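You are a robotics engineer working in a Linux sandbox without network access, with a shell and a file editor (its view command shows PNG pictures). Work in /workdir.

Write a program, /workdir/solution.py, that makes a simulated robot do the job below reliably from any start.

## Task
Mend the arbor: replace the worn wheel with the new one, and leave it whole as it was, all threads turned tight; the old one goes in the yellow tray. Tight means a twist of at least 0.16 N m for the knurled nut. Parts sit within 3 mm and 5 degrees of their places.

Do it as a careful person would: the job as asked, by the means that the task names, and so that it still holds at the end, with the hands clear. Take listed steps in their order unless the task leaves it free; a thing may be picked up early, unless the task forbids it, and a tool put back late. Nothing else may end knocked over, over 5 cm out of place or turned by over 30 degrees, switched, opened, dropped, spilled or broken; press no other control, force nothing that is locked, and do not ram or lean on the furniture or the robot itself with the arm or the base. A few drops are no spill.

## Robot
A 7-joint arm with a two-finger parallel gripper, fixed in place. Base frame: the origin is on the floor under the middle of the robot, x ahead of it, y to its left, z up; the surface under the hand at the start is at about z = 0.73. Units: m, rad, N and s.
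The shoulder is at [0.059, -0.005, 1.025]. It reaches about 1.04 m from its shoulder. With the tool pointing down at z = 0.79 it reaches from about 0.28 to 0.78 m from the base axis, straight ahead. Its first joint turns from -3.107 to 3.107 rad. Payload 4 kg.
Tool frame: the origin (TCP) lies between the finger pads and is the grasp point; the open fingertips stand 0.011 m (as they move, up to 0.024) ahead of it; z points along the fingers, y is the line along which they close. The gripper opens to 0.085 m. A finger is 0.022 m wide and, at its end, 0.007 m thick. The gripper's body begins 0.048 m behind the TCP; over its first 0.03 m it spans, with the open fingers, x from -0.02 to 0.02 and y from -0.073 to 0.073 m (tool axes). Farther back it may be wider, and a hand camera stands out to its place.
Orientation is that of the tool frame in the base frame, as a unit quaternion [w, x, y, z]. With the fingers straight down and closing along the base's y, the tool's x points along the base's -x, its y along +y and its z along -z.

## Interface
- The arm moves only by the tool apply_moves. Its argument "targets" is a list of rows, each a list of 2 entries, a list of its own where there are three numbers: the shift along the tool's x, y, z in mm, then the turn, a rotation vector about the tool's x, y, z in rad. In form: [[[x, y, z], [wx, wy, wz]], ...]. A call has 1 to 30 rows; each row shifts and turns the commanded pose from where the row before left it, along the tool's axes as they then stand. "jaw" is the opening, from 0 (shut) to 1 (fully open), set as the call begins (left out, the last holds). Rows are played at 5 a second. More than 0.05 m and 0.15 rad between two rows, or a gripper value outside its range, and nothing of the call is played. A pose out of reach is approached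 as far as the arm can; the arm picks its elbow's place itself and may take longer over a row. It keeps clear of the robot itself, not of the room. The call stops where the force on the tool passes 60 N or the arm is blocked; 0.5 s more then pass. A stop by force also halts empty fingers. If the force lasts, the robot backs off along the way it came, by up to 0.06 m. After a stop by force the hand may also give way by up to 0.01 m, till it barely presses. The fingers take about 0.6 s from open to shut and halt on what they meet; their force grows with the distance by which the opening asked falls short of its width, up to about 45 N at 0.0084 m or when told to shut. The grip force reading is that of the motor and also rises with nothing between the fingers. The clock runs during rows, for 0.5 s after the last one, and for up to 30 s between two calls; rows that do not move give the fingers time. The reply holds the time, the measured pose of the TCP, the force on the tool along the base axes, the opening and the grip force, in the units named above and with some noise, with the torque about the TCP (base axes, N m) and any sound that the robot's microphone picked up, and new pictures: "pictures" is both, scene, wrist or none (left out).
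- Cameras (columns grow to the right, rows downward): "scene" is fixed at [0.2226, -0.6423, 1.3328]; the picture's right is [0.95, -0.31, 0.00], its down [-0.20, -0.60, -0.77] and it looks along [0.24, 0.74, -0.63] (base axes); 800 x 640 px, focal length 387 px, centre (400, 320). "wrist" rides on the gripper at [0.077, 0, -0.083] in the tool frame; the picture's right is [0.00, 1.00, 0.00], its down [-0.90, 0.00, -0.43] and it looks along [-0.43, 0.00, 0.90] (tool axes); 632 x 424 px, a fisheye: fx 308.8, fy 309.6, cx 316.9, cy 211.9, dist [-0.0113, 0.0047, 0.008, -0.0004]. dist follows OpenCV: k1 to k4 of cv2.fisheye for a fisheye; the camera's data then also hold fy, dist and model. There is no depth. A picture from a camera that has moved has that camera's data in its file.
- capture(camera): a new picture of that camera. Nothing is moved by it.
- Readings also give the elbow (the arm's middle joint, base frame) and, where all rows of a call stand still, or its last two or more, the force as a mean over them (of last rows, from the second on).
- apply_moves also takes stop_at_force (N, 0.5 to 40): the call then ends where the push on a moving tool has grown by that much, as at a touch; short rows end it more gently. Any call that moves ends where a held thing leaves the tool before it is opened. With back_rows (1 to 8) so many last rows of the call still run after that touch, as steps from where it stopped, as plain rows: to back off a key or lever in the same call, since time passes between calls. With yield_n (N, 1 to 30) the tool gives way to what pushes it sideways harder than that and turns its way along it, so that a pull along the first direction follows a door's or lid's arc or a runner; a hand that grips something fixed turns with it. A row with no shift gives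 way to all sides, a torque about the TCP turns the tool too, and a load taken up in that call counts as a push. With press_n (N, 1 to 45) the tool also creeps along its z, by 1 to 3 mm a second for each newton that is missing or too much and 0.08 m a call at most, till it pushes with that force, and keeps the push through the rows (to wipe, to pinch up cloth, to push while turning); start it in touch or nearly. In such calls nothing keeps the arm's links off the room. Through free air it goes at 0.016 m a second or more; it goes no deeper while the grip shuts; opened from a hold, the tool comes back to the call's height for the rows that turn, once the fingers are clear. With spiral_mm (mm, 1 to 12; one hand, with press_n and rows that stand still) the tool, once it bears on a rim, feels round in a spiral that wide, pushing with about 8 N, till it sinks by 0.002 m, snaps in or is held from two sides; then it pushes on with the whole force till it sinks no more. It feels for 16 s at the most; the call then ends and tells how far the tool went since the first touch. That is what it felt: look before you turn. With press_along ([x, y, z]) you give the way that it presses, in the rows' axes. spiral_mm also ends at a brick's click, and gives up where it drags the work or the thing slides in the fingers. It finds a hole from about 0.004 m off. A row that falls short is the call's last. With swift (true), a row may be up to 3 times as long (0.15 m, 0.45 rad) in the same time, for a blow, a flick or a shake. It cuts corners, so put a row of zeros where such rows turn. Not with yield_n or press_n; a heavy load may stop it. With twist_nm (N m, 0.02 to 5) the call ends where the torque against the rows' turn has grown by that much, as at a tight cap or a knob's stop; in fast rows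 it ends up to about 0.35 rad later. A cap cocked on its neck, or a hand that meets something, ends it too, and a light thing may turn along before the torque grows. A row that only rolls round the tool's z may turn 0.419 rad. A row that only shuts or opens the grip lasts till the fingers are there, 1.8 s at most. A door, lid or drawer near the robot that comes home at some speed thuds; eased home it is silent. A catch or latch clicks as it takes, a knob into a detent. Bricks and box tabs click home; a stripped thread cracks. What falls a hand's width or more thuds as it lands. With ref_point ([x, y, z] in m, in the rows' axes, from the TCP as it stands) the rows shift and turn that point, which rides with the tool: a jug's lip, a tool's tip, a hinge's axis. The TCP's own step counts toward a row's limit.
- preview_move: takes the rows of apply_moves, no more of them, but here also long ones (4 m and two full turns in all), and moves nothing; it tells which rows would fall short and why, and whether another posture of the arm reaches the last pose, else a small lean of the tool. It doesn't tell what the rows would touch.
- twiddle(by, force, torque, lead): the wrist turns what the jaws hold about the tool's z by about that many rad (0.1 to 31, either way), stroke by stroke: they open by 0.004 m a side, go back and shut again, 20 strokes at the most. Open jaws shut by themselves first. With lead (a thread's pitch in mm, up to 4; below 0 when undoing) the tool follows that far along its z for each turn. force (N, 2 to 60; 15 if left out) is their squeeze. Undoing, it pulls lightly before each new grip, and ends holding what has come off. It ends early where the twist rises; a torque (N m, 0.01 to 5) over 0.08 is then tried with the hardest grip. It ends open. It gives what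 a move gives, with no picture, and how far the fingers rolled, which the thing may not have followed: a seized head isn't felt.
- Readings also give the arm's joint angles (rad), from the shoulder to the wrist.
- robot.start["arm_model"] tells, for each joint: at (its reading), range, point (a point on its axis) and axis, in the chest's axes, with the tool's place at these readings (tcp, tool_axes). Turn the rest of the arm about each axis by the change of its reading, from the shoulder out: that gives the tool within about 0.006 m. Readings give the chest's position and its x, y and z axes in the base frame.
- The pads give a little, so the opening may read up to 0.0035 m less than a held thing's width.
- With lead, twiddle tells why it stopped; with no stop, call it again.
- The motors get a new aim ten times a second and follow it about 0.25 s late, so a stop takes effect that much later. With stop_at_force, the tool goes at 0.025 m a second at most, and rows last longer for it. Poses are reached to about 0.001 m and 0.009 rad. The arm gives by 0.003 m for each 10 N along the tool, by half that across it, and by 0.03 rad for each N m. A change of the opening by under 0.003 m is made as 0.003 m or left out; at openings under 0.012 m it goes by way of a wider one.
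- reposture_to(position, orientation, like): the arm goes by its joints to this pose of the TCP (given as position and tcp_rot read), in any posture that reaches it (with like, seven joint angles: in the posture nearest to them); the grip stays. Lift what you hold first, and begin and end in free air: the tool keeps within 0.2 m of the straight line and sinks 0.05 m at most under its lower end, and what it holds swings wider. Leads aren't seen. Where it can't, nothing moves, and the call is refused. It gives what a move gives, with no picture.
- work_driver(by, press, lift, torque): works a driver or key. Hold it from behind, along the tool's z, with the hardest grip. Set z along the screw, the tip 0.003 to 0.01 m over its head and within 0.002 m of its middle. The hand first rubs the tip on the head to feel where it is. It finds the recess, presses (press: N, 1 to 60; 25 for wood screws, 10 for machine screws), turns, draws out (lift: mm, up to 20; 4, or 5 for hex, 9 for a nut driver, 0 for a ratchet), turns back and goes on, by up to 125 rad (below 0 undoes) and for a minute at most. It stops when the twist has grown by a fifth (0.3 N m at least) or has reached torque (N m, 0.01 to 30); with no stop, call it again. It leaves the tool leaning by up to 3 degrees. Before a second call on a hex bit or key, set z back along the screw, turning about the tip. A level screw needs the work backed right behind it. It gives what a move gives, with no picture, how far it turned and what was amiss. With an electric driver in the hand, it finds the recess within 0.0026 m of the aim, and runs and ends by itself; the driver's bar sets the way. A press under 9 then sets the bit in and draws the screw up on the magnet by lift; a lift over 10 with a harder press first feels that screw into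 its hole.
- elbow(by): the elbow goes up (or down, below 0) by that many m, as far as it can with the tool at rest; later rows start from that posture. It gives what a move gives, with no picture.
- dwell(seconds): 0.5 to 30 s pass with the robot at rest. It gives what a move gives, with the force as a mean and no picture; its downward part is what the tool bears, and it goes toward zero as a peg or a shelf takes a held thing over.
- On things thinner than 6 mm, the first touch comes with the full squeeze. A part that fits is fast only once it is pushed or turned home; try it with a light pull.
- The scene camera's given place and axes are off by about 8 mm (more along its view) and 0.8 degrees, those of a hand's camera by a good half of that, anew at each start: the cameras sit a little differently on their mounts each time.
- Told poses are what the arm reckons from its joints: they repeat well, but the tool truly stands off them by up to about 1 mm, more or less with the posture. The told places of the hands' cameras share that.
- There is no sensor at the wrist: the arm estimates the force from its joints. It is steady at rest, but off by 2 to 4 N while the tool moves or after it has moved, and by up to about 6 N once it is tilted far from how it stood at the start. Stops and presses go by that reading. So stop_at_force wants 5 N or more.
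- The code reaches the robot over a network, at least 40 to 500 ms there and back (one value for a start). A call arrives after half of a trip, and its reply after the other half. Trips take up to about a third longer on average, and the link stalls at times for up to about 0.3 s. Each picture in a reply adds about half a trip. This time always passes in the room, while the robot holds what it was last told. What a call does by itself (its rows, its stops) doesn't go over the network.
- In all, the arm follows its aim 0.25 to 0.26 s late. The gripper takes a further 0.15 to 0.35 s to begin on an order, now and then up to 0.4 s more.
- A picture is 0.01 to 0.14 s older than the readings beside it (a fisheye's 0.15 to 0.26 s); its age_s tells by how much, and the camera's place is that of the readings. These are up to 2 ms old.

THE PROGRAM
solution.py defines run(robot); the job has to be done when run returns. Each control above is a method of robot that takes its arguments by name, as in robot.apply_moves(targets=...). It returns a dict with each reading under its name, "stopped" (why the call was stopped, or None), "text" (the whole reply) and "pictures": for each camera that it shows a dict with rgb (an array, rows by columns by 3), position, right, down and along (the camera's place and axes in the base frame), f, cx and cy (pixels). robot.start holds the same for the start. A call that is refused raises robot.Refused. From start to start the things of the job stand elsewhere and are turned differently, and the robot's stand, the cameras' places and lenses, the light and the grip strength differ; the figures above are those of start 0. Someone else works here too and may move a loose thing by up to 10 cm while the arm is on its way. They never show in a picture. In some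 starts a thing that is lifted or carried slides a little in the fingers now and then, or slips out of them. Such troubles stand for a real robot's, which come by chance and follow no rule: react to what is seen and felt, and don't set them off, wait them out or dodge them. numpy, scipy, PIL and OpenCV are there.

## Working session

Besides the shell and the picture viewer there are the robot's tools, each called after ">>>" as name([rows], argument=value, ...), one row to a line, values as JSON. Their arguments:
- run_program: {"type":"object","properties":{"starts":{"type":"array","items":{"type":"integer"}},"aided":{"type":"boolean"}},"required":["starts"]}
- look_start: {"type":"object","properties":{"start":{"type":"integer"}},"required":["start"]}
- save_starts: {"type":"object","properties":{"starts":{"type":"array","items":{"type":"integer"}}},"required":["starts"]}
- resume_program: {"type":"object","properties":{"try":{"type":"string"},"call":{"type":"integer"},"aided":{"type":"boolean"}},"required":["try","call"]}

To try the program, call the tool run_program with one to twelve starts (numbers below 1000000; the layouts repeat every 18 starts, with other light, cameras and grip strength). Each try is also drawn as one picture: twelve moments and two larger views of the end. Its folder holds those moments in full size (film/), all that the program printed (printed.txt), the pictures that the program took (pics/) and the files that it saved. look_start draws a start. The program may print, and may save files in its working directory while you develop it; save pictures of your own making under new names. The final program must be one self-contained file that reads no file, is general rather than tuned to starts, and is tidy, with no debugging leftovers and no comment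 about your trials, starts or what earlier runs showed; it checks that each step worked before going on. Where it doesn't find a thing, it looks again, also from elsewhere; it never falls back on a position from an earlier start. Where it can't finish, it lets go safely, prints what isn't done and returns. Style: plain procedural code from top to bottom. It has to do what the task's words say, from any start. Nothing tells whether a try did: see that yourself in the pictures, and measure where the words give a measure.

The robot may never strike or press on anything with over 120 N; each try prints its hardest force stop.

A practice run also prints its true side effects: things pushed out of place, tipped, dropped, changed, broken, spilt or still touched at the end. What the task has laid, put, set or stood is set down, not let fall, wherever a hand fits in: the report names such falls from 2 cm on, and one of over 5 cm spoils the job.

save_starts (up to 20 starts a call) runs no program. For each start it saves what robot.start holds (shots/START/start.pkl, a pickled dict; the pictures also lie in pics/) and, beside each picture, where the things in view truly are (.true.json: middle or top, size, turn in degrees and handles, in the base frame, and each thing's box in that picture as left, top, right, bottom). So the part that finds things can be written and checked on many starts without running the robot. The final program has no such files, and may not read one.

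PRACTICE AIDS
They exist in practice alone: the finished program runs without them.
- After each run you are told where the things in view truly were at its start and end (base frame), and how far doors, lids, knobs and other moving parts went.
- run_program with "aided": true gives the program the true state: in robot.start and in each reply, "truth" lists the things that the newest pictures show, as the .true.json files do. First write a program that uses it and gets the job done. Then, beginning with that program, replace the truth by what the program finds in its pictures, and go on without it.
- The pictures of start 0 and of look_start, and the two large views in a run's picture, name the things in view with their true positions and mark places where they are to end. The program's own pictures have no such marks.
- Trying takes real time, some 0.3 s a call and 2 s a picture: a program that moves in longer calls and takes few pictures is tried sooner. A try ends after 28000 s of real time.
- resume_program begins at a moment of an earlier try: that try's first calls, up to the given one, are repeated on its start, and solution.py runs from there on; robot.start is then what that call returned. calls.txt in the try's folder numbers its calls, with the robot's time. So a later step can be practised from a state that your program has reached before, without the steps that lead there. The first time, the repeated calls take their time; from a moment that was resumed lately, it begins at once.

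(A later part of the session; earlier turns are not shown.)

View /tmp/a.png

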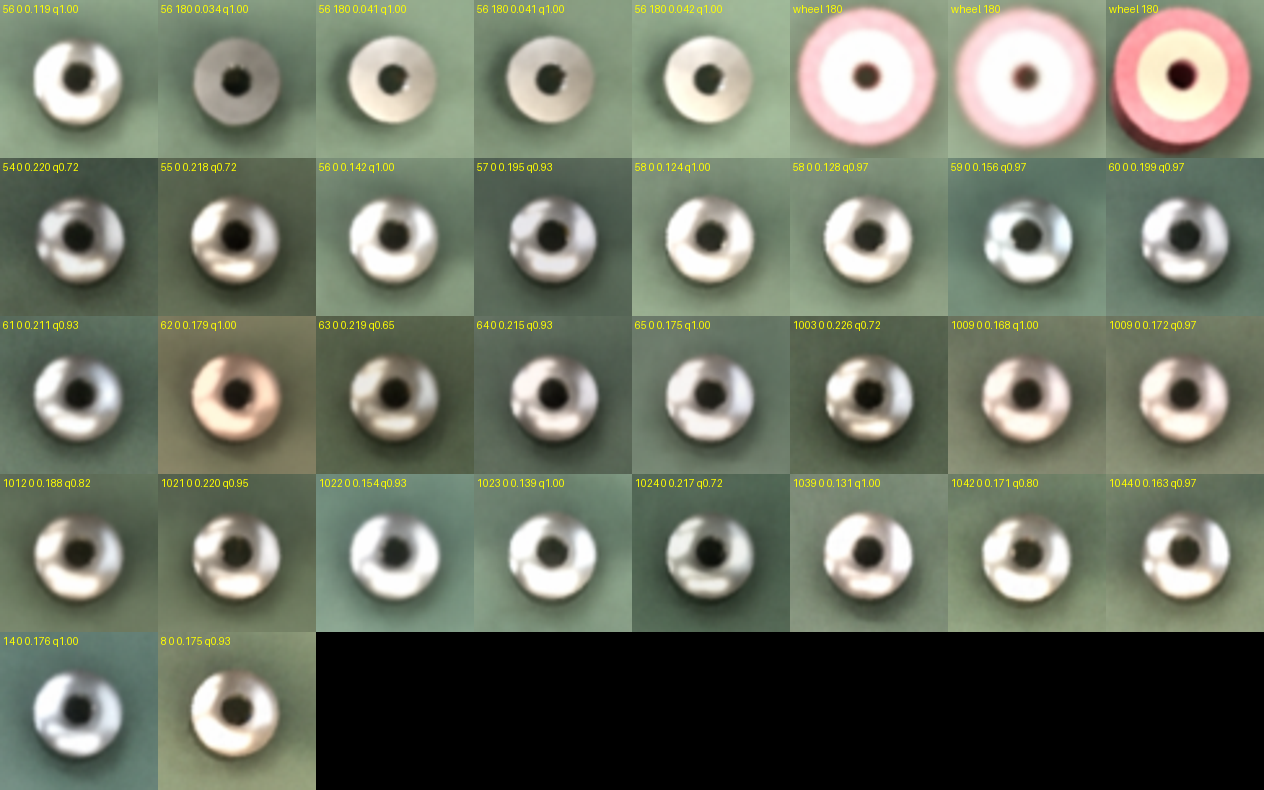

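```bash
cd /workdir; cat -n dev/main.py | sed -n 1,430p
```

```text
     1	"""Mends the arbor: nut, flange and worn wheel off; new wheel, flange and nut on again.
     2	
     3	Parts are found with the wrist camera, and each step is checked by sight or touch.
     4	Lengths are in metres, except the outlines and colour zones, which are in millimetres.
     5	The place of a round part is the middle of its upper face.
     6	"""
     7	from types import SimpleNamespace
     8	
     9	import cv2
    10	import numpy as np
    11	from scipy.optimize import least_squares
    12	from scipy.spatial.transform import Rotation
    13	
    14	UP = np.array([0.0, 0.0, 1.0])
    15	STILL = [[0, 0, 0], [0, 0, 0]]
    16	TRIES = 6
    17	
    18	# The robot.
    19	FULL_OPENING = 0.085
    20	FINGERTIP = 0.0242                       # ahead of the TCP, fingers nearly shut
    21	WRIST = 0.3095                           # behind the TCP
    22	REACH = 0.729                            # from shoulder to wrist
    23	SWING = 2.4                              # turn of the hand either way
    24	CAMERA = np.array([0.077, 0.0, -0.083])
    25	HAND_OUTLINE = np.array([[x, y, z] for x in (-0.02, 0.02) for y in np.linspace(-0.073, 0.073, 7)
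    26	                         for z in (-0.048, -0.08)] + [[x, y, -0.065] for x in (0.06, 0.1) for y in (-0.025, 0.025)])
    27	
    28	# The bench, and a map of it with one cell per millimetre.
    29	TABLE = 0.73
    30	ARBOR_HEIGHT = 0.134
    31	THREAD_LENGTH = 0.009
    32	STROKE_RISE = 0.0015 * SWING / np.pi     # the nut's travel in one stroke of the hand
    33	TIGHT = 0.28                             # N m
    34	TRAY_SIZE = np.array([0.13, 0.10])
    35	TRAY_RIM = TABLE + 0.03
    36	TRAY_FLOOR = TABLE + 0.004
    37	MAP_CORNER = np.array([0.25, -0.6])
    38	MAP = MAP_CORNER + np.stack(np.mgrid[:720, :1200], -1) / 1000
    39	SURVEY = [(0.62, 0.0), (0.62, 0.26), (0.62, -0.26), (0.45, -0.26), (0.45, 0.0), (0.45, 0.26), (0.74, 0.15), (0.74, -0.15)]
    40	
    41	# How the inside of an edge differs from its outside, as weights of red, green, blue and their spread.
    42	LIGHTER = np.array([0.3, 0.5, 0.2, 0.0])
    43	PINKER = np.array([0.7, -1.2, 0.5, 0.0])
    44	REDDER = np.array([1.5, -1.0, -0.5, 0.0])
    45	GREYER = np.array([0.0, 0.0, 0.0, -1.0])
    46	
    47	# depth: how far its underside is ahead of the TCP in a grip; seat: how far that is under the nut's top.
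    48	# arcs: radius, height, angles from the camera's side, contrast.  zones: radii and colour, seen from above.
    49	NUT = SimpleNamespace(
    50	    name="nut", radius=0.014, height=0.014, depth=0.0268, seat=0.014,
    51	    arcs=[(13.6, -14, 0, 60, -LIGHTER), (13.6, 0, 120, 180, -LIGHTER)],
    52	    zones=[(7, 11, "dark"), (19, 24, "ground")])
    53	FLANGE = SimpleNamespace(
    54	    name="flange", radius=0.017, height=0.012, depth=0.025, seat=0.026,
    55	    arcs=[(17, -2, 0, 55, PINKER + GREYER / 2), (17, -2, 125, 180, PINKER + GREYER / 2)],
    56	    zones=[(0, 3, "dim"), (8, 14, "pale"), (20, 25, "ground")])
    57	WORN_WHEEL = SimpleNamespace(
    58	    name="worn wheel", radius=0.026, height=0.016, depth=0.0235, seat=0.042,
    59	    arcs=[(5.6, 0.5, 0, 180, -LIGHTER), (17.4, 0.5, 0, 180, -PINKER), (26, -3, 130, 180, PINKER)],
    60	    zones=[(8, 14, "pale"), (19, 24, "brown")])
    61	NEW_WHEEL = SimpleNamespace(
    62	    name="new wheel", radius=0.026, height=0.016, depth=0.0235, seat=0.042,
    63	    arcs=[(5.6, 0.5, 0, 180, -LIGHTER), (17.4, 0.5, 0, 180, -PINKER), (26, 0, 125, 180, PINKER),
    64	          (26, 0, 0, 55, PINKER + LIGHTER)],
    65	    zones=[(8, 14, "pale"), (20, 24, "pink")])
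    66	STACK = SimpleNamespace(
    67	    name="arbor",
    68	    arcs=[(4.1, -0.3, 0, 180, LIGHTER), (13.6, 0.7, 110, 180, -LIGHTER), (13.6, -12.2, 0, 60, -LIGHTER),
    69	          (26, -38.5, 0, 70, REDDER), (26, -28, 95, 125, REDDER)],
    70	    zones=[(0, 3, "bright"), (7, 11, "dark")])
    71	
    72	hand = SimpleNamespace()    # robot, last reply, held part and its pose in the fingers, camera correction
    73	bench = SimpleNamespace()   # table colour, top of the arbor, height of its stack, last known places
    74	
    75	
    76	class Mishap(Exception):
    77	    """A step has not worked and may be tried again."""
    78	
    79	
    80	# ---------------------------------------------------------------- moving
    81	
    82	def at(point, z):
    83	    return np.array([point[0], point[1], z])
    84	
    85	
    86	def distance(a, b):
    87	    return np.linalg.norm(np.asarray(a)[..., :2] - np.asarray(b)[:2], axis=-1)
    88	
    89	
    90	def bearing(point):
    91	    return np.arctan2(point[1] - hand.shoulder[1], point[0] - hand.shoulder[0])
    92	
    93	
    94	def frame(yaw, lean=0.0):
    95	    """Tool axes with the camera's side facing yaw and the fingers leaning that way from straight down."""
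    96	    return Rotation.from_euler("ZXY", [yaw, np.pi, lean]).as_matrix()
    97	
    98	
    99	def tool_axes():
   100	    w, x, y, z = hand.reply["tcp_rot"]
   101	    return Rotation.from_quat([x, y, z, w]).as_matrix()
   102	
   103	
   104	def attitude():
   105	    axes = tool_axes()
   106	    return np.arctan2(axes[0, 1], -axes[1, 1]), np.arcsin(axes[2, 0])
   107	
   108	
   109	def position():
   110	    """The place of the held part, or of the TCP when the hand is empty."""
   111	    return hand.reply["position"] + tool_axes() @ hand.offset
   112	
   113	
   114	def overreach(tcp, axes):
   115	    """By how much the TCP has to come inwards to be within reach; below zero if it is."""
   116	    wrist = tcp - WRIST * axes[:, 2] - hand.shoulder
   117	    return np.hypot(wrist[0], wrist[1]) - np.sqrt(REACH ** 2 - wrist[2] ** 2)
   118	
   119	
   120	def within_reach(point, axes):
   121	    """The axes, leaning outwards no more than it takes to bring position() to the point."""
   122	    nudge = Rotation.from_rotvec(0.004 * frame(bearing(point))[:, 1]).as_matrix()
   123	    for _ in range(120):
   124	        if overreach(point - axes @ hand.offset, axes) < 0:
   125	            break
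   126	        axes = nudge @ axes
   127	    return axes
   128	
   129	
   130	def safe_height():
   131	    """The height at which the fingers, and what they hold, pass over the arbor."""
   132	    return bench.top[2] + 0.012 + (hand.part.height if hand.part else FINGERTIP)
   133	
   134	
   135	def set_held(part, offset=(0, 0, 0), pitch=0.0):
   136	    """Notes what is in the fingers, where, and at which lean of the tool it lies level."""
   137	    hand.part, hand.offset, hand.pitch = part, np.array(offset, float), pitch
   138	
   139	
   140	def play(rows, **options):
   141	    """Plays the rows and tells whether they were stopped."""
   142	    for first in range(0, len(rows), 30):
   143	        hand.reply = hand.robot.apply_moves(targets=rows[first:first + 30], **options)
   144	        part = hand.part
   145	        if part and (hand.reply["width"] < 2 * part.radius - 0.006 or "left the tool" in str(hand.reply["stopped"])):
   146	            bench.places[part.name], bench.stack = position(), None
   147	            set_held(None)
   148	            raise Mishap(f"the {part.name} slipped out of the fingers")
   149	        if hand.reply["stopped"]:
   150	            return True
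   151	    return False
   152	
   153	
   154	def go(point, yaw=None, lean=0.0, step=0.035, **options):
   155	    """Moves position() in a straight line, and tells whether one of the options stopped it."""
   156	    start, tcp, axes = position(), np.array(hand.reply["position"]), tool_axes()
   157	    old = np.array(attitude())
   158	    hand.aim = hand.aim if yaw is None else (yaw, lean)
   159	    new = np.array(hand.aim)
   160	    count = int(max(np.linalg.norm(point - start) / step, np.linalg.norm(new - old) / 0.135)) + 1
   161	    rows = []
   162	    for share in np.arange(1, count + 1) / count:
   163	        waypoint = start + share * (point - start)
   164	        next_axes = within_reach(waypoint, frame(*(old + share * (new - old))))
   165	        next_tcp = waypoint - next_axes @ hand.offset
   166	        shift, turn = axes.T @ (next_tcp - tcp), Rotation.from_matrix(axes.T @ next_axes).as_rotvec()
   167	        pieces = int(max(np.linalg.norm(shift) / 0.049, np.linalg.norm(turn) / 0.149)) + 1
   168	        rows += [[(1000 * shift / pieces).tolist(), (turn / pieces).tolist()]] * pieces
   169	        tcp, axes = next_tcp, next_axes
   170	    stopped = play(rows + [STILL], **options)
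   171	    if stopped and not options:
   172	        raise Mishap("the arm was stopped on its way")
   173	    return stopped
   174	
   175	
   176	def rise():
   177	    if position()[2] < safe_height() - 0.003:
   178	        go(at(position(), safe_height()))
   179	
   180	
   181	def travel(point, yaw, lean=0.0):
   182	    """Goes up, across and down to the point."""
   183	    rise()
   184	    go(at(point, max(point[2], safe_height())), yaw, lean)
   185	    if point[2] < safe_height():
   186	        go(point, yaw, lean)
   187	
   188	
   189	def lower(z, beyond=0.006):
   190	    """Goes gently down to a touch that is expected at height z, and returns the height reached."""
   191	    for _ in range(3):
   192	        before = position()[2]
   193	        stopped = go(at(position(), z - beyond), step=0.003, stop_at_force=7)
   194	        if not stopped or position()[2] < z + 0.002 or position()[2] > before - 0.001:
   195	            break
   196	    return position()[2]
   197	
   198	
   199	def roll(angle, lift=0.0, step=0.4, **options):
   200	    """Turns the upright hand on the spot, anticlockwise from above, rising by lift half-way."""
   201	    count = int(abs(angle) / step) + 1
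   202	    rows = [[[0, 0, 0], [0, 0, -angle / count]]] * count
   203	    if lift:
   204	        rows.insert(count // 2, [[0, 0, -1000 * lift], [0, 0, 0]])
   205	    stopped = play(rows + [STILL], **options)
   206	    hand.aim = attitude()[0], 0.0
   207	    return stopped
   208	
   209	
   210	def set_opening(width):
   211	    play([STILL], jaw=min(1.0, width / FULL_OPENING))
   212	
   213	
   214	def grip(part):
   215	    set_opening(0.0)
   216	    if abs(hand.reply["width"] - (2 * part.radius - 0.001)) > 0.003:
   217	        set_opening(2 * part.radius + 0.014)
   218	        raise Mishap(f"the fingers did not close on the {part.name}")
   219	
   220	
   221	def release(part):
   222	    set_held(None)
   223	    set_opening(2 * part.radius + 0.011)
   224	
   225	
   226	# ---------------------------------------------------------------- seeing
   227	
   228	def snap():
   229	    """A wrist picture, with the row from which on the fingers or their load hide the view."""
   230	    picture = dict(hand.robot.capture(camera="wrist")["pictures"]["wrist"])
   231	    smooth = cv2.GaussianBlur(picture["rgb"].astype(np.float32), (0, 0), 0.8)
   232	    picture["image"] = np.dstack([smooth, smooth.std(-1)])
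   233	    corner = [hand.part.radius + 0.005, 0, hand.part.height] if hand.part else [0.016, 0.04, 0.014]
   234	    picture["last_row"] = project(picture, position() + tool_axes() @ corner, hand.mount)[1]
   235	    return picture
   236	
   237	
   238	def look(point, z):
   239	    """A picture from straight above the point, with position() at height z."""
   240	    if not hand.part and hand.reply["width"] < FULL_OPENING - 0.003:
   241	        rise()
   242	        set_opening(FULL_OPENING)
   243	    yaw, lean = bearing(point), 0.0 if hand.part else 0.2
   244	    travel(at(point - (frame(yaw, lean) @ (CAMERA - [0.015, 0, 0]))[:len(point)], z), yaw, lean)
   245	    return snap()
   246	
   247	
   248	def project(picture, points, mount):
   249	    """Pixels of the points; mount corrects the camera's told place (3 numbers) and axes (3 more)."""
   250	    told = np.array([picture["right"], picture["down"], picture["along"]]).T
   251	    ray = (points - picture["position"] - told @ mount[:3]) @ (told @ Rotation.from_rotvec(mount[3:]).as_matrix())
   252	    aside = np.hypot(ray[..., 0], ray[..., 1]) + 1e-12
   253	    angle = np.arctan2(aside, ray[..., 2])
   254	    scale = angle * np.polyval([*picture["dist"][::-1], 1], angle ** 2) / aside
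   255	    return np.stack([picture["cx"] + picture["f"] * ray[..., 0] * scale,
   256	                     picture["cy"] + picture["fy"] * ray[..., 1] * scale], -1)
   257	
   258	
   259	def sample(picture, pixels):
   260	    return cv2.remap(picture["image"], pixels.astype(np.float32), None, cv2.INTER_LINEAR, borderMode=cv2.BORDER_REPLICATE)
   261	
   262	
   263	def colour_map(picture, z):
   264	    """Lays the picture on the map at height z and sorts its colours by how they differ from the table's."""
   265	    pixels = project(picture, np.dstack([MAP, np.full(MAP.shape[:2], z)]), hand.mount)
   266	    seen = (pixels[..., 1] > 2) & (pixels[..., 1] < picture["last_row"])
   267	    seen &= np.hypot(pixels[..., 0] - picture["cx"], pixels[..., 1] - picture["cy"]) < 0.93 * picture["cx"]
   268	    r, g, b, _ = np.moveaxis(np.log(sample(picture, pixels) + 8), -1, 0)
   269	    if bench.tint is None:
   270	        bench.tint = np.median((r - g)[seen]), np.median((b - g)[seen])
   271	    red, blue = r - g - bench.tint[0], b - g - bench.tint[1]
   272	    glare = r > np.log(253)
   273	    table = seen & (np.abs(red) < 0.1) & (np.abs(blue) < 0.1) & ~glare
   274	    light = g - np.median(g[table if table.any() else seen])
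   275	    plain = ~table & (red > 0.04) & (red < 0.36) & (blue > -0.12) & (blue - red < 0.12)
   276	    washed_out = glare & (red < 0.36) & (blue > -0.03)
   277	    colours = {
   278	        "table": table & (light > -0.9),
   279	        "wood": ((red > 0.2) & (blue < -0.1) | glare & (blue < -0.03)) & (blue > -0.5) & (light > -0.6),
   280	        "yellow": blue < -0.5,
   281	        "blue": (blue > 0.12) & (blue - red > 0.12) & ~glare,
   282	        "pink": (red > 0.24) & (blue > -0.05) & (red + light / 2 > 0.3) | washed_out & (r > g + 0.04),
   283	        "brown": (red > 0.22) & (blue > -0.1) & (red + light / 2 < 0.33),
   284	        "pale": plain & (light > -0.4) | washed_out,
   285	        "dark": plain & (light < -0.15),
   286	        "bright": light > -0.2,
   287	        "dim": light < -0.1,
   288	    }
   289	    colours["ground"] = colours["table"] | colours["wood"] | colours["yellow"] | colours["blue"]
   290	    return {name: (mask & seen).astype(np.uint8) for name, mask in colours.items()}
   291	
   292	
   293	def cell(points):
   294	    index = np.rint((points[..., :2] - MAP_CORNER) * 1000).astype(int)
   295	    return np.clip(index[..., 0], 0, MAP.shape[0] - 1), np.clip(index[..., 1], 0, MAP.shape[1] - 1)
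   296	
   297	
   298	def best_cell(score):
   299	    return MAP[np.unravel_index(np.argmax(score), score.shape)]
   300	
   301	
   302	def zone_score(colours, zones):
   303	    """For each cell, how well the rings around it have the colours of the zones."""
   304	    radius = np.hypot(*np.mgrid[-30:31, -30:31])
   305	    score = 1.0
   306	    for inner, outer, colour in zones:
   307	        ring = ((radius >= inner) & (radius <= outer)).astype(np.float32)
   308	        score = score * cv2.filter2D(colours[colour], cv2.CV_32F, ring / ring.sum())
   309	    return score
   310	
   311	
   312	def largest_patch(mask):
   313	    """The map points of the largest solid patch, or None if there is none of some size."""
   314	    count, labels, stats, _ = cv2.connectedComponentsWithStats(cv2.morphologyEx(mask, cv2.MORPH_OPEN, np.ones((11, 11))))
   315	    if count < 2 or stats[1:, cv2.CC_STAT_AREA].max() < 2500:
   316	        return None
   317	    return MAP[labels == 1 + np.argmax(stats[1:, cv2.CC_STAT_AREA])].astype(np.float32)
   318	
   319	
   320	def spot_arbor(picture):
   321	    """The bright tip of the spindle in the dark nut, above the blue base."""
   322	    base = largest_patch(colour_map(picture, TABLE + 0.012)["blue"])
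   323	    if base is None:
   324	        return None
   325	    score = zone_score(colour_map(picture, TABLE + ARBOR_HEIGHT), STACK.zones) * (distance(MAP, base.mean(0)) < 0.07)
   326	    return best_cell(cv2.blur(score, (3, 3))) if score.max() > 0.3 else None
   327	
   328	
   329	def tray_outline(picture):
   330	    """The tray's middle, the yaw of a hand that closes along it, and whether all of it was seen."""
   331	    patch = largest_patch(colour_map(picture, TRAY_RIM)["yellow"])
   332	    if patch is None:
   333	        return None, None, False
   334	    middle, size, angle = cv2.minAreaRect(patch)
   335	    yaw = np.radians(angle) + (np.pi / 2 if size[0] > size[1] else 0.0) - bearing(middle)
   336	    whole = np.abs(sorted(size, reverse=True) - TRAY_SIZE).max() < 0.015
   337	    return np.array(middle), bearing(middle) + (yaw + np.pi / 2) % np.pi - np.pi / 2, whole
   338	
   339	
   340	def spot_tray(picture):
   341	    return tray_outline(picture)[0]
   342	
   343	
   344	def spot_part(picture, part):
   345	    """The best match of the part's colours that also has its outline."""
   346	    z = TABLE + 0.004 + part.height
   347	    score = cv2.blur(zone_score(colour_map(picture, z), part.zones), (5, 5))
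   348	    eye = picture["position"]
   349	    for height in bench.top[2] - np.arange(0, 0.06, 0.01):
   350	        scale = (eye[2] - z) / (eye[2] - height)
   351	        score[distance(MAP, eye + scale * (bench.top - eye)) < 0.018 * scale] = 0
   352	    for _ in range(5):
   353	        if score.max() < 0.5:
   354	            break
   355	        place = best_cell(score)
   356	        if score.max() * fit(part, [picture], at(place, z), UP, lying_doubt(part), slack=6)[1] > 0.5:
   357	            return place
   358	        score[distance(MAP, place) < 0.03] = 0
   359	    return None
   360	
   361	
   362	def search(name, spot):
   363	    """Looks where the thing was last seen, then all over the table; returns its place and a picture from above it."""
   364	    near, far = safe_height() + 0.03, safe_height() + 0.13
   365	    views = [(place, far) for place in SURVEY]
   366	    if name in bench.places:
   367	        views = [(bench.places[name], near), (bench.places[name], far)] + views
   368	    for place, z in views:
   369	        for _ in range(4):
   370	            picture = look(np.array(place[:2]), z)
   371	            found = spot(picture)
   372	            if found is None:
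   373	                break
   374	            if z == near and distance(found, place) < 0.02:
   375	                bench.places[name] = found
   376	                return found, picture
   377	            place, z = found, near
   378	    raise Mishap(f"the {name} is nowhere to be seen")
   379	
   380	
   381	def arc_points(arcs):
   382	    """Rows of radius, height, angle and contrast weights, spread along the arcs."""
   383	    points = []
   384	    for radius, height, first, last, contrast in arcs:
   385	        count = max(6, int(np.radians(last - first) * max(radius, 6) / 1.5))
   386	        for angle in np.radians(first + (last - first) * (np.arange(count) + 0.5) / count):
   387	            points += [[radius / 1000, height / 1000, side * angle, *contrast] for side in (1, -1)]
   388	    return np.array(points)
   389	
   390	
   391	def axis_of(state):
   392	    return np.array([state[3], state[4], 1.0]) / np.linalg.norm([state[3], state[4], 1.0])
   393	
   394	
   395	def outline(picture, points, state, turn=0.0, grow=1.0):
   396	    """Pixels of a part's arcs; state holds its place (3 numbers), its slope (2) and the camera's mount (6)."""
   397	    axis = axis_of(state)
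   398	    across = np.cross(axis, picture["position"] - state[:3])
   399	    across /= np.linalg.norm(across)
   400	    radius, height, angle = grow * points[:, 0:1], points[:, 1:2], points[:, 2:3] + turn
   401	    rim = radius * (np.cos(angle) * np.cross(across, axis) + np.sin(angle) * across)
   402	    return project(picture, state[:3] + height * axis + rim, state[5:])
   403	
   404	
   405	def trace_edges(picture, points, state, span, slack):
   406	    """Finds the edges within span pixels of the outline, after sliding that by up to slack pixels."""
   407	    pixels = outline(picture, points, state)
   408	    normals = (outline(picture, points, state, turn=0.01) - pixels)[:, ::-1] * [1, -1]
   409	    normals /= np.linalg.norm(normals, axis=1, keepdims=True)
   410	    normals *= np.sign(((outline(picture, points, state, grow=1.01) - pixels) * normals).sum(1, keepdims=True))
   411	
   412	    def contrast(places):
   413	        step = sample(picture, places - normals[:, None]) - sample(picture, places + normals[:, None])
   414	        return (step * points[:, None, 3:]).sum(-1)
   415	
   416	    slides = np.mgrid[-slack:slack + 1, -slack:slack + 1].reshape(2, -1).T
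   417	    merit = np.tanh(contrast(pixels[:, None] + slides) / 25).mean(0)
   418	    pixels = pixels + slides[np.argmax(merit)]
   419	    span = min(span, round(np.ptp(pixels, axis=0).max() / 10))
   420	    steps = np.arange(-span, span + 0.01, 0.25)
   421	    profile = contrast(pixels[:, None] + steps[:, None] * normals[:, None])
   422	    peak, strength = steps[profile.argmax(1)], profile.max(1)
   423	    share = np.maximum(profile - 0.7 * strength[:, None], 0) * (np.abs(steps - peak[:, None]) < 2)
   424	    offsets = (share * steps).sum(1) / (share.sum(1) + 1e-9)
   425	    weights = (np.abs(peak) < span) * (strength > 4) * np.tanh(strength / 15)
   426	    return pixels + offsets[:, None] * normals, normals, weights
   427	
   428	
   429	def fit(part, pictures, place, axis, doubt, slack=20):
   430	    """Fits the part's arcs to the pictures; doubt gives the uncertainty of the leading entries of the state.
```

```bash
cd /workdir; cat -n dev/main.py | sed -n 430,900p
```

```text
   430	    """Fits the part's arcs to the pictures; doubt gives the uncertainty of the leading entries of the state.
   431	
   432	    Returns the state and the share of the outline that lies on edges in the worst picture.
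   433	    """
   434	    points, doubt = arc_points(part.arcs), np.array(doubt)
   435	    guess = np.r_[place, axis[:2] / axis[2], hand.mount]
   436	    change = np.zeros(len(doubt))
   437	
   438	    def state_of(change):
   439	        return guess + np.pad(change * doubt, (0, len(guess) - len(doubt)))
   440	
   441	    def misses(change):
   442	        return np.array([((outline(picture, points, state_of(change)) - pixels) * normals).sum(1)
   443	                         for picture, (pixels, normals, _) in zip(pictures, edges)])
   444	
   445	    for span in (7, 4, 3, 2):
   446	        edges = [trace_edges(picture, points, state_of(change), span, slack) for picture in pictures]
   447	        weights = np.array([weight for _, _, weight in edges])
   448	        change = least_squares(lambda c: np.r_[np.arcsinh(misses(c) * weights).ravel(), 2 * c], change, max_nfev=15).x
   449	        slack = 0
   450	    return state_of(change), ((weights > 0) * (np.abs(misses(change)) < 1.3)).mean(1).min()
   451	
   452	
   453	def lying_doubt(part):
   454	    """How well a lying part's place and slope are known before a fit; only the wheels show their slope."""
   455	    return [0.01, 0.01, 0.006] + [0.2 if part.radius > 0.02 else 0.02] * 2
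   456	
   457	
   458	def fit_lying(part, pictures, place):
   459	    """The place and axis of a lying part; it may lean on something, so several slopes are tried."""
   460	    slopes = [[0.3 * np.cos(turn), 0.3 * np.sin(turn), 1] for turn in np.arange(6) * np.pi / 3]
   461	    fits = [fit(part, pictures, place, np.array(axis), lying_doubt(part))
   462	            for axis in [UP] + (slopes if part.radius > 0.02 else [])]
   463	    state, quality = max(fits, key=lambda found: found[1] - 0.2 * np.hypot(*found[0][3:5]))
   464	    if quality < 0.5:
   465	        raise Mishap(f"the {part.name} is not where it was seen")
   466	    return state[:3], axis_of(state) if np.hypot(*state[3:5]) > 0.08 else UP
   467	
   468	
   469	def check_grip():
   470	    """Measures how the held part lies in the fingers, and tells whether it could be made out."""
   471	    part, axes = hand.part, tool_axes()
   472	    expected_axis = -frame(attitude()[0], attitude()[1] - hand.pitch)[:, 2]
   473	    state, quality = fit(part, [snap()], position(), expected_axis, [0.004] * 3 + [0.05] * 2)
   474	    if quality < 0.5:
   475	        return False
   476	    offset, axis = axes.T @ (state[:3] - hand.reply["position"]), axes.T @ axis_of(state)
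   477	    set_held(part, offset * [1, 0, 1], np.arctan2(axis[0], -axis[2]))
   478	    return True
   479	
   480	
   481	# ---------------------------------------------------------------- the steps
   482	
   483	def retry(step, *arguments):
   484	    """Repeats a step that has gone wrong; each step picks up from the state in which it finds things."""
   485	    for _ in range(TRIES - 1):
   486	        try:
   487	            return step(*arguments)
   488	        except Mishap as mishap:
   489	            print(f"Trying again: {mishap}.")
   490	    return step(*arguments)
   491	
   492	
   493	def take_stock():
   494	    """Makes sure that the arbor, the tray and the new wheel are all there."""
   495	    spotters = {"arbor": spot_arbor, "tray": spot_tray, NEW_WHEEL.name: lambda picture: spot_part(picture, NEW_WHEEL)}
   496	    for place in SURVEY:
   497	        picture = look(np.array(place), safe_height() + 0.13)
   498	        for name in spotters.keys() - bench.places.keys():
   499	            found = spotters[name](picture)
   500	            if found is not None:
   501	                bench.places[name] = found
   502	        if len(bench.places) == len(spotters):
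   503	            return
   504	    raise Mishap("no sight of the " + " and the ".join(spotters.keys() - bench.places.keys()))
   505	
   506	
   507	def measure_arbor():
   508	    """Finds the spindle from all round, which also shows how the camera sits, and feels the nut's height."""
   509	    top = at(search("arbor", spot_arbor)[0], TABLE + ARBOR_HEIGHT)
   510	    pictures = [look(top[:2] + [-0.04, aside], safe_height() + 0.13) for aside in (-0.12, 0.12)]
   511	    for turn, aside in ((-2.1, 0), (-0.8, -0.04), (0, 0), (0.8, 0.04), (2.1, 0)):
   512	        travel(at(top, safe_height()) + frame(bearing(top)) @ [-abs(aside) / 4, -aside, 0], bearing(top) + turn)
   513	        pictures.append(snap())
   514	    mount_doubt = [1e-6] * 2 + [0.004] * 3 + [0.006] * 3
   515	    state, quality = fit(STACK, pictures, top, UP, [0.01, 0.01, 0.004] + mount_doubt, slack=28)
   516	    if quality < 0.5:
   517	        raise Mishap("the spindle could not be made out")
   518	    bench.top, bench.stack = state[:3], None
   519	    felt = stack_height()
   520	    if abs(felt - bench.top[2]) > 0.008:
   521	        raise Mishap("the nut is not where it was seen")
   522	    state, _ = fit(STACK, pictures, at(state, felt), UP, [0.01, 0.01, 0.0001] + mount_doubt, slack=28)
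   523	    bench.top, hand.mount = state[:3], state[5:]
   524	
   525	
   526	def stack_height():
   527	    """Feels how high the parts on the spindle reach, with a fingertip on either side of it."""
   528	    if bench.stack is None:
   529	        rise()
   530	        set_opening(0.018)
   531	        travel(at(bench.top, safe_height()), np.clip(attitude()[0], *swing_limits()))
   532	        bench.stack = lower(bench.top[2] - WORN_WHEEL.seat + FINGERTIP) - FINGERTIP
   533	        go(position() + 0.003 * UP)
   534	    return bench.stack
   535	
   536	
   537	def swing_limits():
   538	    return bearing(bench.top) - SWING, bearing(bench.top) + SWING
   539	
   540	
   541	def seated_height(part):
   542	    return bench.top[2] - part.seat + part.height
   543	
   544	
   545	def is_on_spindle(part):
   546	    return stack_height() > seated_height(part) - part.height / 2
   547	
   548	
   549	def reach_for_stack(part, height, yaw):
   550	    """Puts the open fingers round the part on the spindle whose top is at that height."""
   551	    tcp = at(bench.top, height - part.height + part.depth)
   552	    rise()
   553	    set_opening(2 * part.radius + 0.012)
   554	    travel(at(tcp, height + FINGERTIP + 0.006), yaw)
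   555	    if lower(tcp[2], beyond=0.0) > tcp[2] + 0.002:
   556	        raise Mishap(f"the fingers do not get round the {part.name}")
   557	
   558	
   559	def unscrew(height):
   560	    """Turns the nut off stroke by stroke, pulling lightly to feel when it is free; height is the TCP's."""
   561	    first, last = swing_limits()
   562	    for _ in range(14):
   563	        grip(NUT)
   564	        start = position()[2]
   565	        roll(last - attitude()[0], lift=0.0045)
   566	        if position()[2] > start + 0.003:
   567	            return
   568	        height = min(height + STROKE_RISE, position()[2])
   569	        release(NUT)
   570	        roll(first - attitude()[0])
   571	        go(at(bench.top, height), first)
   572	    raise Mishap("the nut does not come off")
   573	
   574	
   575	def lift_off(part):
   576	    height = stack_height()
   577	    bench.stack = None
   578	    if part is NUT:
   579	        reach_for_stack(part, height, swing_limits()[0])
   580	        unscrew(height - part.height + part.depth)
   581	    else:
   582	        reach_for_stack(part, max(height, seated_height(part)), bearing(bench.top))
   583	        grip(part)
   584	    set_held(part, [0, 0, part.depth - part.height])
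   585	    if go(at(position(), safe_height()), step=0.005, stop_at_force=20):
   586	        release(part)
   587	        raise Mishap(f"the {part.name} sticks on the spindle")
   588	
   589	
   590	def set_down(place, floor, yaw):
   591	    """Sets the held part down, level, on a floor of that height."""
   592	    part = hand.part
   593	    top = at(place, floor + part.height)
   594	    travel(top + 0.045 * UP, yaw, hand.pitch)
   595	    if lower(top[2], beyond=0.012) > top[2] + 0.014:
   596	        raise Mishap(f"something is in the way of the {part.name}")
   597	    bench.places[part.name] = position()
   598	    release(part)
   599	    rise()
   600	
   601	
   602	def free_place():
   603	    """A free piece of the table near the arbor."""
   604	    for turn in (0.0, -0.9, 0.9, -1.6, 1.6):
   605	        view = bench.top - 0.16 * frame(bearing(bench.top) + turn)[:, 0]
   606	        free = cv2.medianBlur(colour_map(look(view[:2], safe_height()), TABLE)["table"], 5)
   607	        room = cv2.distanceTransform(free, cv2.DIST_L2, 5) / 1000
   608	        room *= (distance(MAP, bench.top) > 0.135) & (np.abs(distance(MAP, hand.shoulder) - 0.49) < 0.15)
   609	        place = best_cell(np.minimum(room, 0.07) - 0.05 * distance(MAP, view))
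   610	        if room[cell(place)] > 0.045:
   611	            return place
   612	    raise Mishap("there is no free room on the table")
   613	
   614	
   615	def park(place=None):
   616	    place = free_place() if place is None else place
   617	    set_down(place, TABLE, bearing(place))
   618	
   619	
   620	def lay_in_tray():
   621	    middle, yaw, whole = tray_outline(search("tray", spot_tray)[1])
   622	    if not whole:
   623	        raise Mishap("the tray is not in full view")
   624	    set_down(middle, TRAY_FLOOR, yaw)
   625	
   626	
   627	def take_off(part):
   628	    """Takes the part off the spindle; the worn wheel goes in the tray, the others on the table."""
   629	    place = None
   630	    if not hand.part and is_on_spindle(part):
   631	        place = None if part is WORN_WHEEL else free_place()
   632	        lift_off(part)
   633	    if hand.part is WORN_WHEEL:
   634	        lay_in_tray()
   635	    elif hand.part:
   636	        park(place)
   637	    if is_on_spindle(part):
   638	        raise Mishap(f"the {part.name} is still on the spindle")
   639	
   640	
   641	def plan_grip(part, place, axis, overview):
   642	    """The TCP, yaw and lean that best grip the lying part: in reach, square to it and clear of other things."""
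   643	    middle = place - axis * part.height / 2
   644	    colours, away = colour_map(overview, middle[2]), distance(MAP, middle) - part.radius
   645	    level = colours["table"] | (colours["wood"] | colours["pale"] & ~colours["dim"]) * (middle[2] - part.height / 2 > TABLE + 0.005)
   646	    ground = max(level, colours["yellow"], colours["blue"], key=lambda mask: mask[away < 0.015].sum())
   647	    free = cv2.morphologyEx((ground | (away < 0.003)).astype(np.uint8), cv2.MORPH_CLOSE, np.ones((5, 5)))
   648	    room = cv2.distanceTransform(free, cv2.DIST_L2, 5)
   649	    pads = np.array([[x, side * (part.radius + y), 0] for x in np.linspace(-0.011, 0.011, 5)
   650	                     for y in (0.006, 0.014) for side in (1, -1)])
   651	    plans = []
   652	    for yaw in bearing(middle) + np.arange(-SWING, SWING + 0.01, 0.06):
   653	        upright = frame(yaw)
   654	        square = -np.arcsin(axis @ upright[:, 0])
   655	        cost = (80 * abs(axis @ upright[:, 1]) + abs(yaw - bearing(middle))
   656	                - min(room[cell(middle + pads @ upright.T)].min(), 10)
   657	                + sum(10 * np.cos(yaw - failed) ** 20 for failed in bench.blocked))
   658	        for lean in square + np.arange(-10, 11) * 0.05:
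   659	            axes = frame(yaw, lean)
   660	            tcp = middle - axes[:, 2] * (part.depth - part.height / 2) + 0.008 * abs(lean - square) * UP
   661	            body = tcp + HAND_OUTLINE @ axes.T
   662	            fouls = (distance(body, bench.top) < 0.04) & (body[:, 2] < bench.top[2] + 0.01)
   663	            if overreach(tcp - 0.05 * axes[:, 2], axes) < 0 and overreach(tcp, axes) < 0 and not fouls.any():
   664	                plans.append((cost + 25 * abs(lean - square), tcp, yaw, lean))
   665	    if not plans:
   666	        raise Mishap(f"the {part.name} lies where the hand cannot get at it")
   667	    return min(plans, key=lambda plan: plan[0])[1:]
   668	
   669	
   670	def pick_up(part):
   671	    """Finds the part wherever it lies, takes a second look from just above it and grips it."""
   672	    found, overview = search(part.name, lambda picture: spot_part(picture, part))
   673	    pictures, place = [overview], at(found, TABLE + 0.004 + part.height)
   674	    for _ in range(4):
   675	        place, axis = fit_lying(part, pictures, place)
   676	        tcp, yaw, lean = plan_grip(part, place, axis, overview)
   677	        if len(pictures) > 1 and np.abs(np.subtract(attitude(), (yaw, lean))).max() < 0.3:
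   678	            break
   679	        travel(tcp - 0.055 * frame(yaw, lean)[:, 2], yaw, lean)
   680	        pictures.append(snap())
   681	    back = -0.045 * frame(yaw, lean)[:, 2]
   682	    go(tcp + back, yaw, lean)
   683	    set_opening(2 * part.radius + 0.012)
   684	    for _ in range(2):
   685	        if not go(tcp, yaw, lean, step=0.004, stop_at_force=7):
   686	            break
   687	    if position()[2] > tcp[2] + 0.003:
   688	        bench.blocked.append(yaw)
   689	        go(tcp + back, yaw, lean)
   690	        raise Mishap(f"the fingers do not get round the {part.name}")
   691	    grip(part)
   692	    bench.blocked.clear()
   693	    axis = tool_axes().T @ axis
   694	    set_held(part, tool_axes().T @ (place - position()) * [1, 0, 1], np.arctan2(axis[0], -axis[2]))
   695	    go(position() + back)
   696	
   697	
   698	def slide_on():
   699	    """Slides the held part down the spindle; the nut is turned until its thread has caught."""
   700	    part = hand.part
   701	    rest = seated_height(part) + (THREAD_LENGTH if part is NUT else 0.0)
   702	    above = at(bench.top, bench.top[2] + part.height + 0.007)
   703	    travel(at(above, safe_height()), bearing(above) + np.pi / 2 - 2 * hand.pitch, hand.pitch)
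   704	    if not check_grip():
   705	        park()
   706	        raise Mishap(f"the {part.name} has shifted in the fingers")
   707	    go(above, attitude()[0], hand.pitch)
   708	    go(above, attitude()[0], hand.pitch)
   709	    bench.stack = None
   710	    if lower(rest) > rest + 0.003:
   711	        play([STILL] * 2, press_n=10, spiral_mm=6)
   712	        if lower(rest) > rest + 0.003:
   713	            park()
   714	            raise Mishap(f"the {part.name} does not go on the spindle")
   715	    if part is NUT:
   716	        go(position() - 0.0025 * UP, swing_limits()[0], hand.pitch, twist_nm=1.0)
   717	        start = position()
   718	        go(start + 0.004 * UP)
   719	        if position()[2] > start[2] + 0.0025:
   720	            raise Mishap("the nut's thread has not caught")
   721	        go(position() - 0.003 * UP)
   722	    release(part)
   723	
   724	
   725	def put_on(part):
   726	    """Puts the part on the spindle and feels that it sits there."""
   727	    highest = seated_height(part) + (THREAD_LENGTH if part is NUT else 0.0) + 0.002
   728	    if not hand.part and not is_on_spindle(part):
   729	        pick_up(part)
   730	    if hand.part:
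   731	        slide_on()
   732	    if not is_on_spindle(part):
   733	        raise Mishap(f"the {part.name} is not on the spindle")
   734	    if stack_height() > highest:
   735	        lift_off(part)
   736	        park()
   737	        raise Mishap(f"the {part.name} did not sit right")
   738	
   739	
   740	def tighten():
   741	    """Runs the nut down, then turns it on slowly; the twist shows as the change of torque on letting go."""
   742	    first, last = swing_limits()
   743	    reach_for_stack(NUT, stack_height(), last)
   744	    bench.stack, height, twist = None, position()[2], 0.0
   745	    for _ in range(14):
   746	        grip(NUT)
   747	        if roll(first + 0.8 - attitude()[0], lift=-0.8 * STROKE_RISE, twist_nm=0.25):
   748	            torques = []
   749	            for angle in (-0.4, -0.18, -0.18):
   750	                roll(angle, step=0.04)
   751	                torques.append(hand.reply["wrist_torque"][2])
   752	            release(NUT)
   753	            twist = max(torques) - hand.reply["wrist_torque"][2]
   754	            if twist > TIGHT:
   755	                break
   756	        else:
   757	            release(NUT)
   758	            height = max(height - 0.8 * STROKE_RISE, bench.top[2] - NUT.height + NUT.depth)
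   759	        roll(last - attitude()[0])
   760	        go(at(bench.top, height), last)
   761	    if twist <= TIGHT:
   762	        raise Mishap("the nut does not come tight")
   763	    if abs(stack_height() - bench.top[2]) > 0.002:
   764	        raise Mishap("the nut does not sit at its old height")
   765	
   766	
   767	def stow_worn_wheel():
   768	    """Looks into the tray, and fetches the worn wheel if it is not there."""
   769	    for _ in range(2):
   770	        if hand.part:
   771	            lay_in_tray()
   772	        middle, picture = search("tray", spot_tray)
   773	        found = spot_part(picture, WORN_WHEEL)
   774	        if found is not None and np.all(np.abs((at(found - middle, 0) @ frame(tray_outline(picture)[1]))[1::-1])
   775	                                        < TRAY_SIZE / 2 - 0.02):
   776	            return
   777	        pick_up(WORN_WHEEL)
   778	    raise Mishap("the worn wheel is not in the tray")
   779	
   780	
   781	def let_go():
   782	    """Sets down whatever is held, and takes the hand clear."""
   783	    try:
   784	        if hand.part:
   785	            park()
   786	    except Mishap:
   787	        if hand.part:
   788	            go(at(position(), TABLE), step=0.003, stop_at_force=7)
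   789	    set_held(None)
   790	    set_opening(hand.reply["width"] + 0.012)
   791	    rise()
   792	    go(position() + 0.08 * UP - 0.1 * frame(bearing(position()))[:, 0])
   793	
   794	
   795	def begin():
   796	    """Brings the arm into a posture from which the hand can turn far either way."""
   797	    x, y, z, w = Rotation.from_matrix(frame(0.0)).as_quat()
   798	    hand.reply = hand.robot.reposture_to(position=[0.55, 0.0, TABLE + 0.35], orientation=[w, x, y, z],
   799	                                         like=[0, 0.4, 0, 1.3, 0, 1.4, 0])
   800	
   801	
   802	def run(robot):
   803	    joints = np.array(robot.start["arm_model"]["point"]) + robot.start["chest position"]
   804	    hand.robot, hand.reply, hand.shoulder, hand.mount = robot, robot.start, at(joints[0], joints[1, 2]), np.zeros(6)
   805	    hand.aim = 0.0, 0.0
   806	    set_held(None)
   807	    bench.tint, bench.top, bench.stack = None, np.array([0, 0, TABLE + ARBOR_HEIGHT]), None
   808	    bench.places, bench.blocked = {}, []
   809	    steps = [
   810	        ("get ready", begin),
   811	        ("find the things", take_stock),
   812	        ("measure the arbor", measure_arbor),
   813	        ("take the nut off", take_off, NUT),
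   814	        ("take the flange off", take_off, FLANGE),
   815	        ("take the worn wheel off", take_off, WORN_WHEEL),
   816	        ("put the worn wheel in the tray", stow_worn_wheel),
   817	        ("put the new wheel on", put_on, NEW_WHEEL),
   818	        ("put the flange on", put_on, FLANGE),
   819	        ("put the nut on", put_on, NUT),
   820	        ("tighten the nut", tighten),
   821	        ("check the tray", stow_worn_wheel),
   822	    ]
   823	    try:
   824	        while steps:
   825	            retry(*steps[0][1:])
   826	            steps.pop(0)
   827	        print("Done: the new wheel is on, the nut is tight and the worn wheel is in the tray.")
   828	    except (Mishap, robot.Refused) as reason:
   829	        print(f"Stopped: {reason}. Not done: " + ", ".join(step[0] for step in steps) + ".")
   830	    try:
   831	        let_go()
   832	    except (Mishap, robot.Refused) as reason:
   833	        print(f"The hand could not be taken clear: {reason}.")
```

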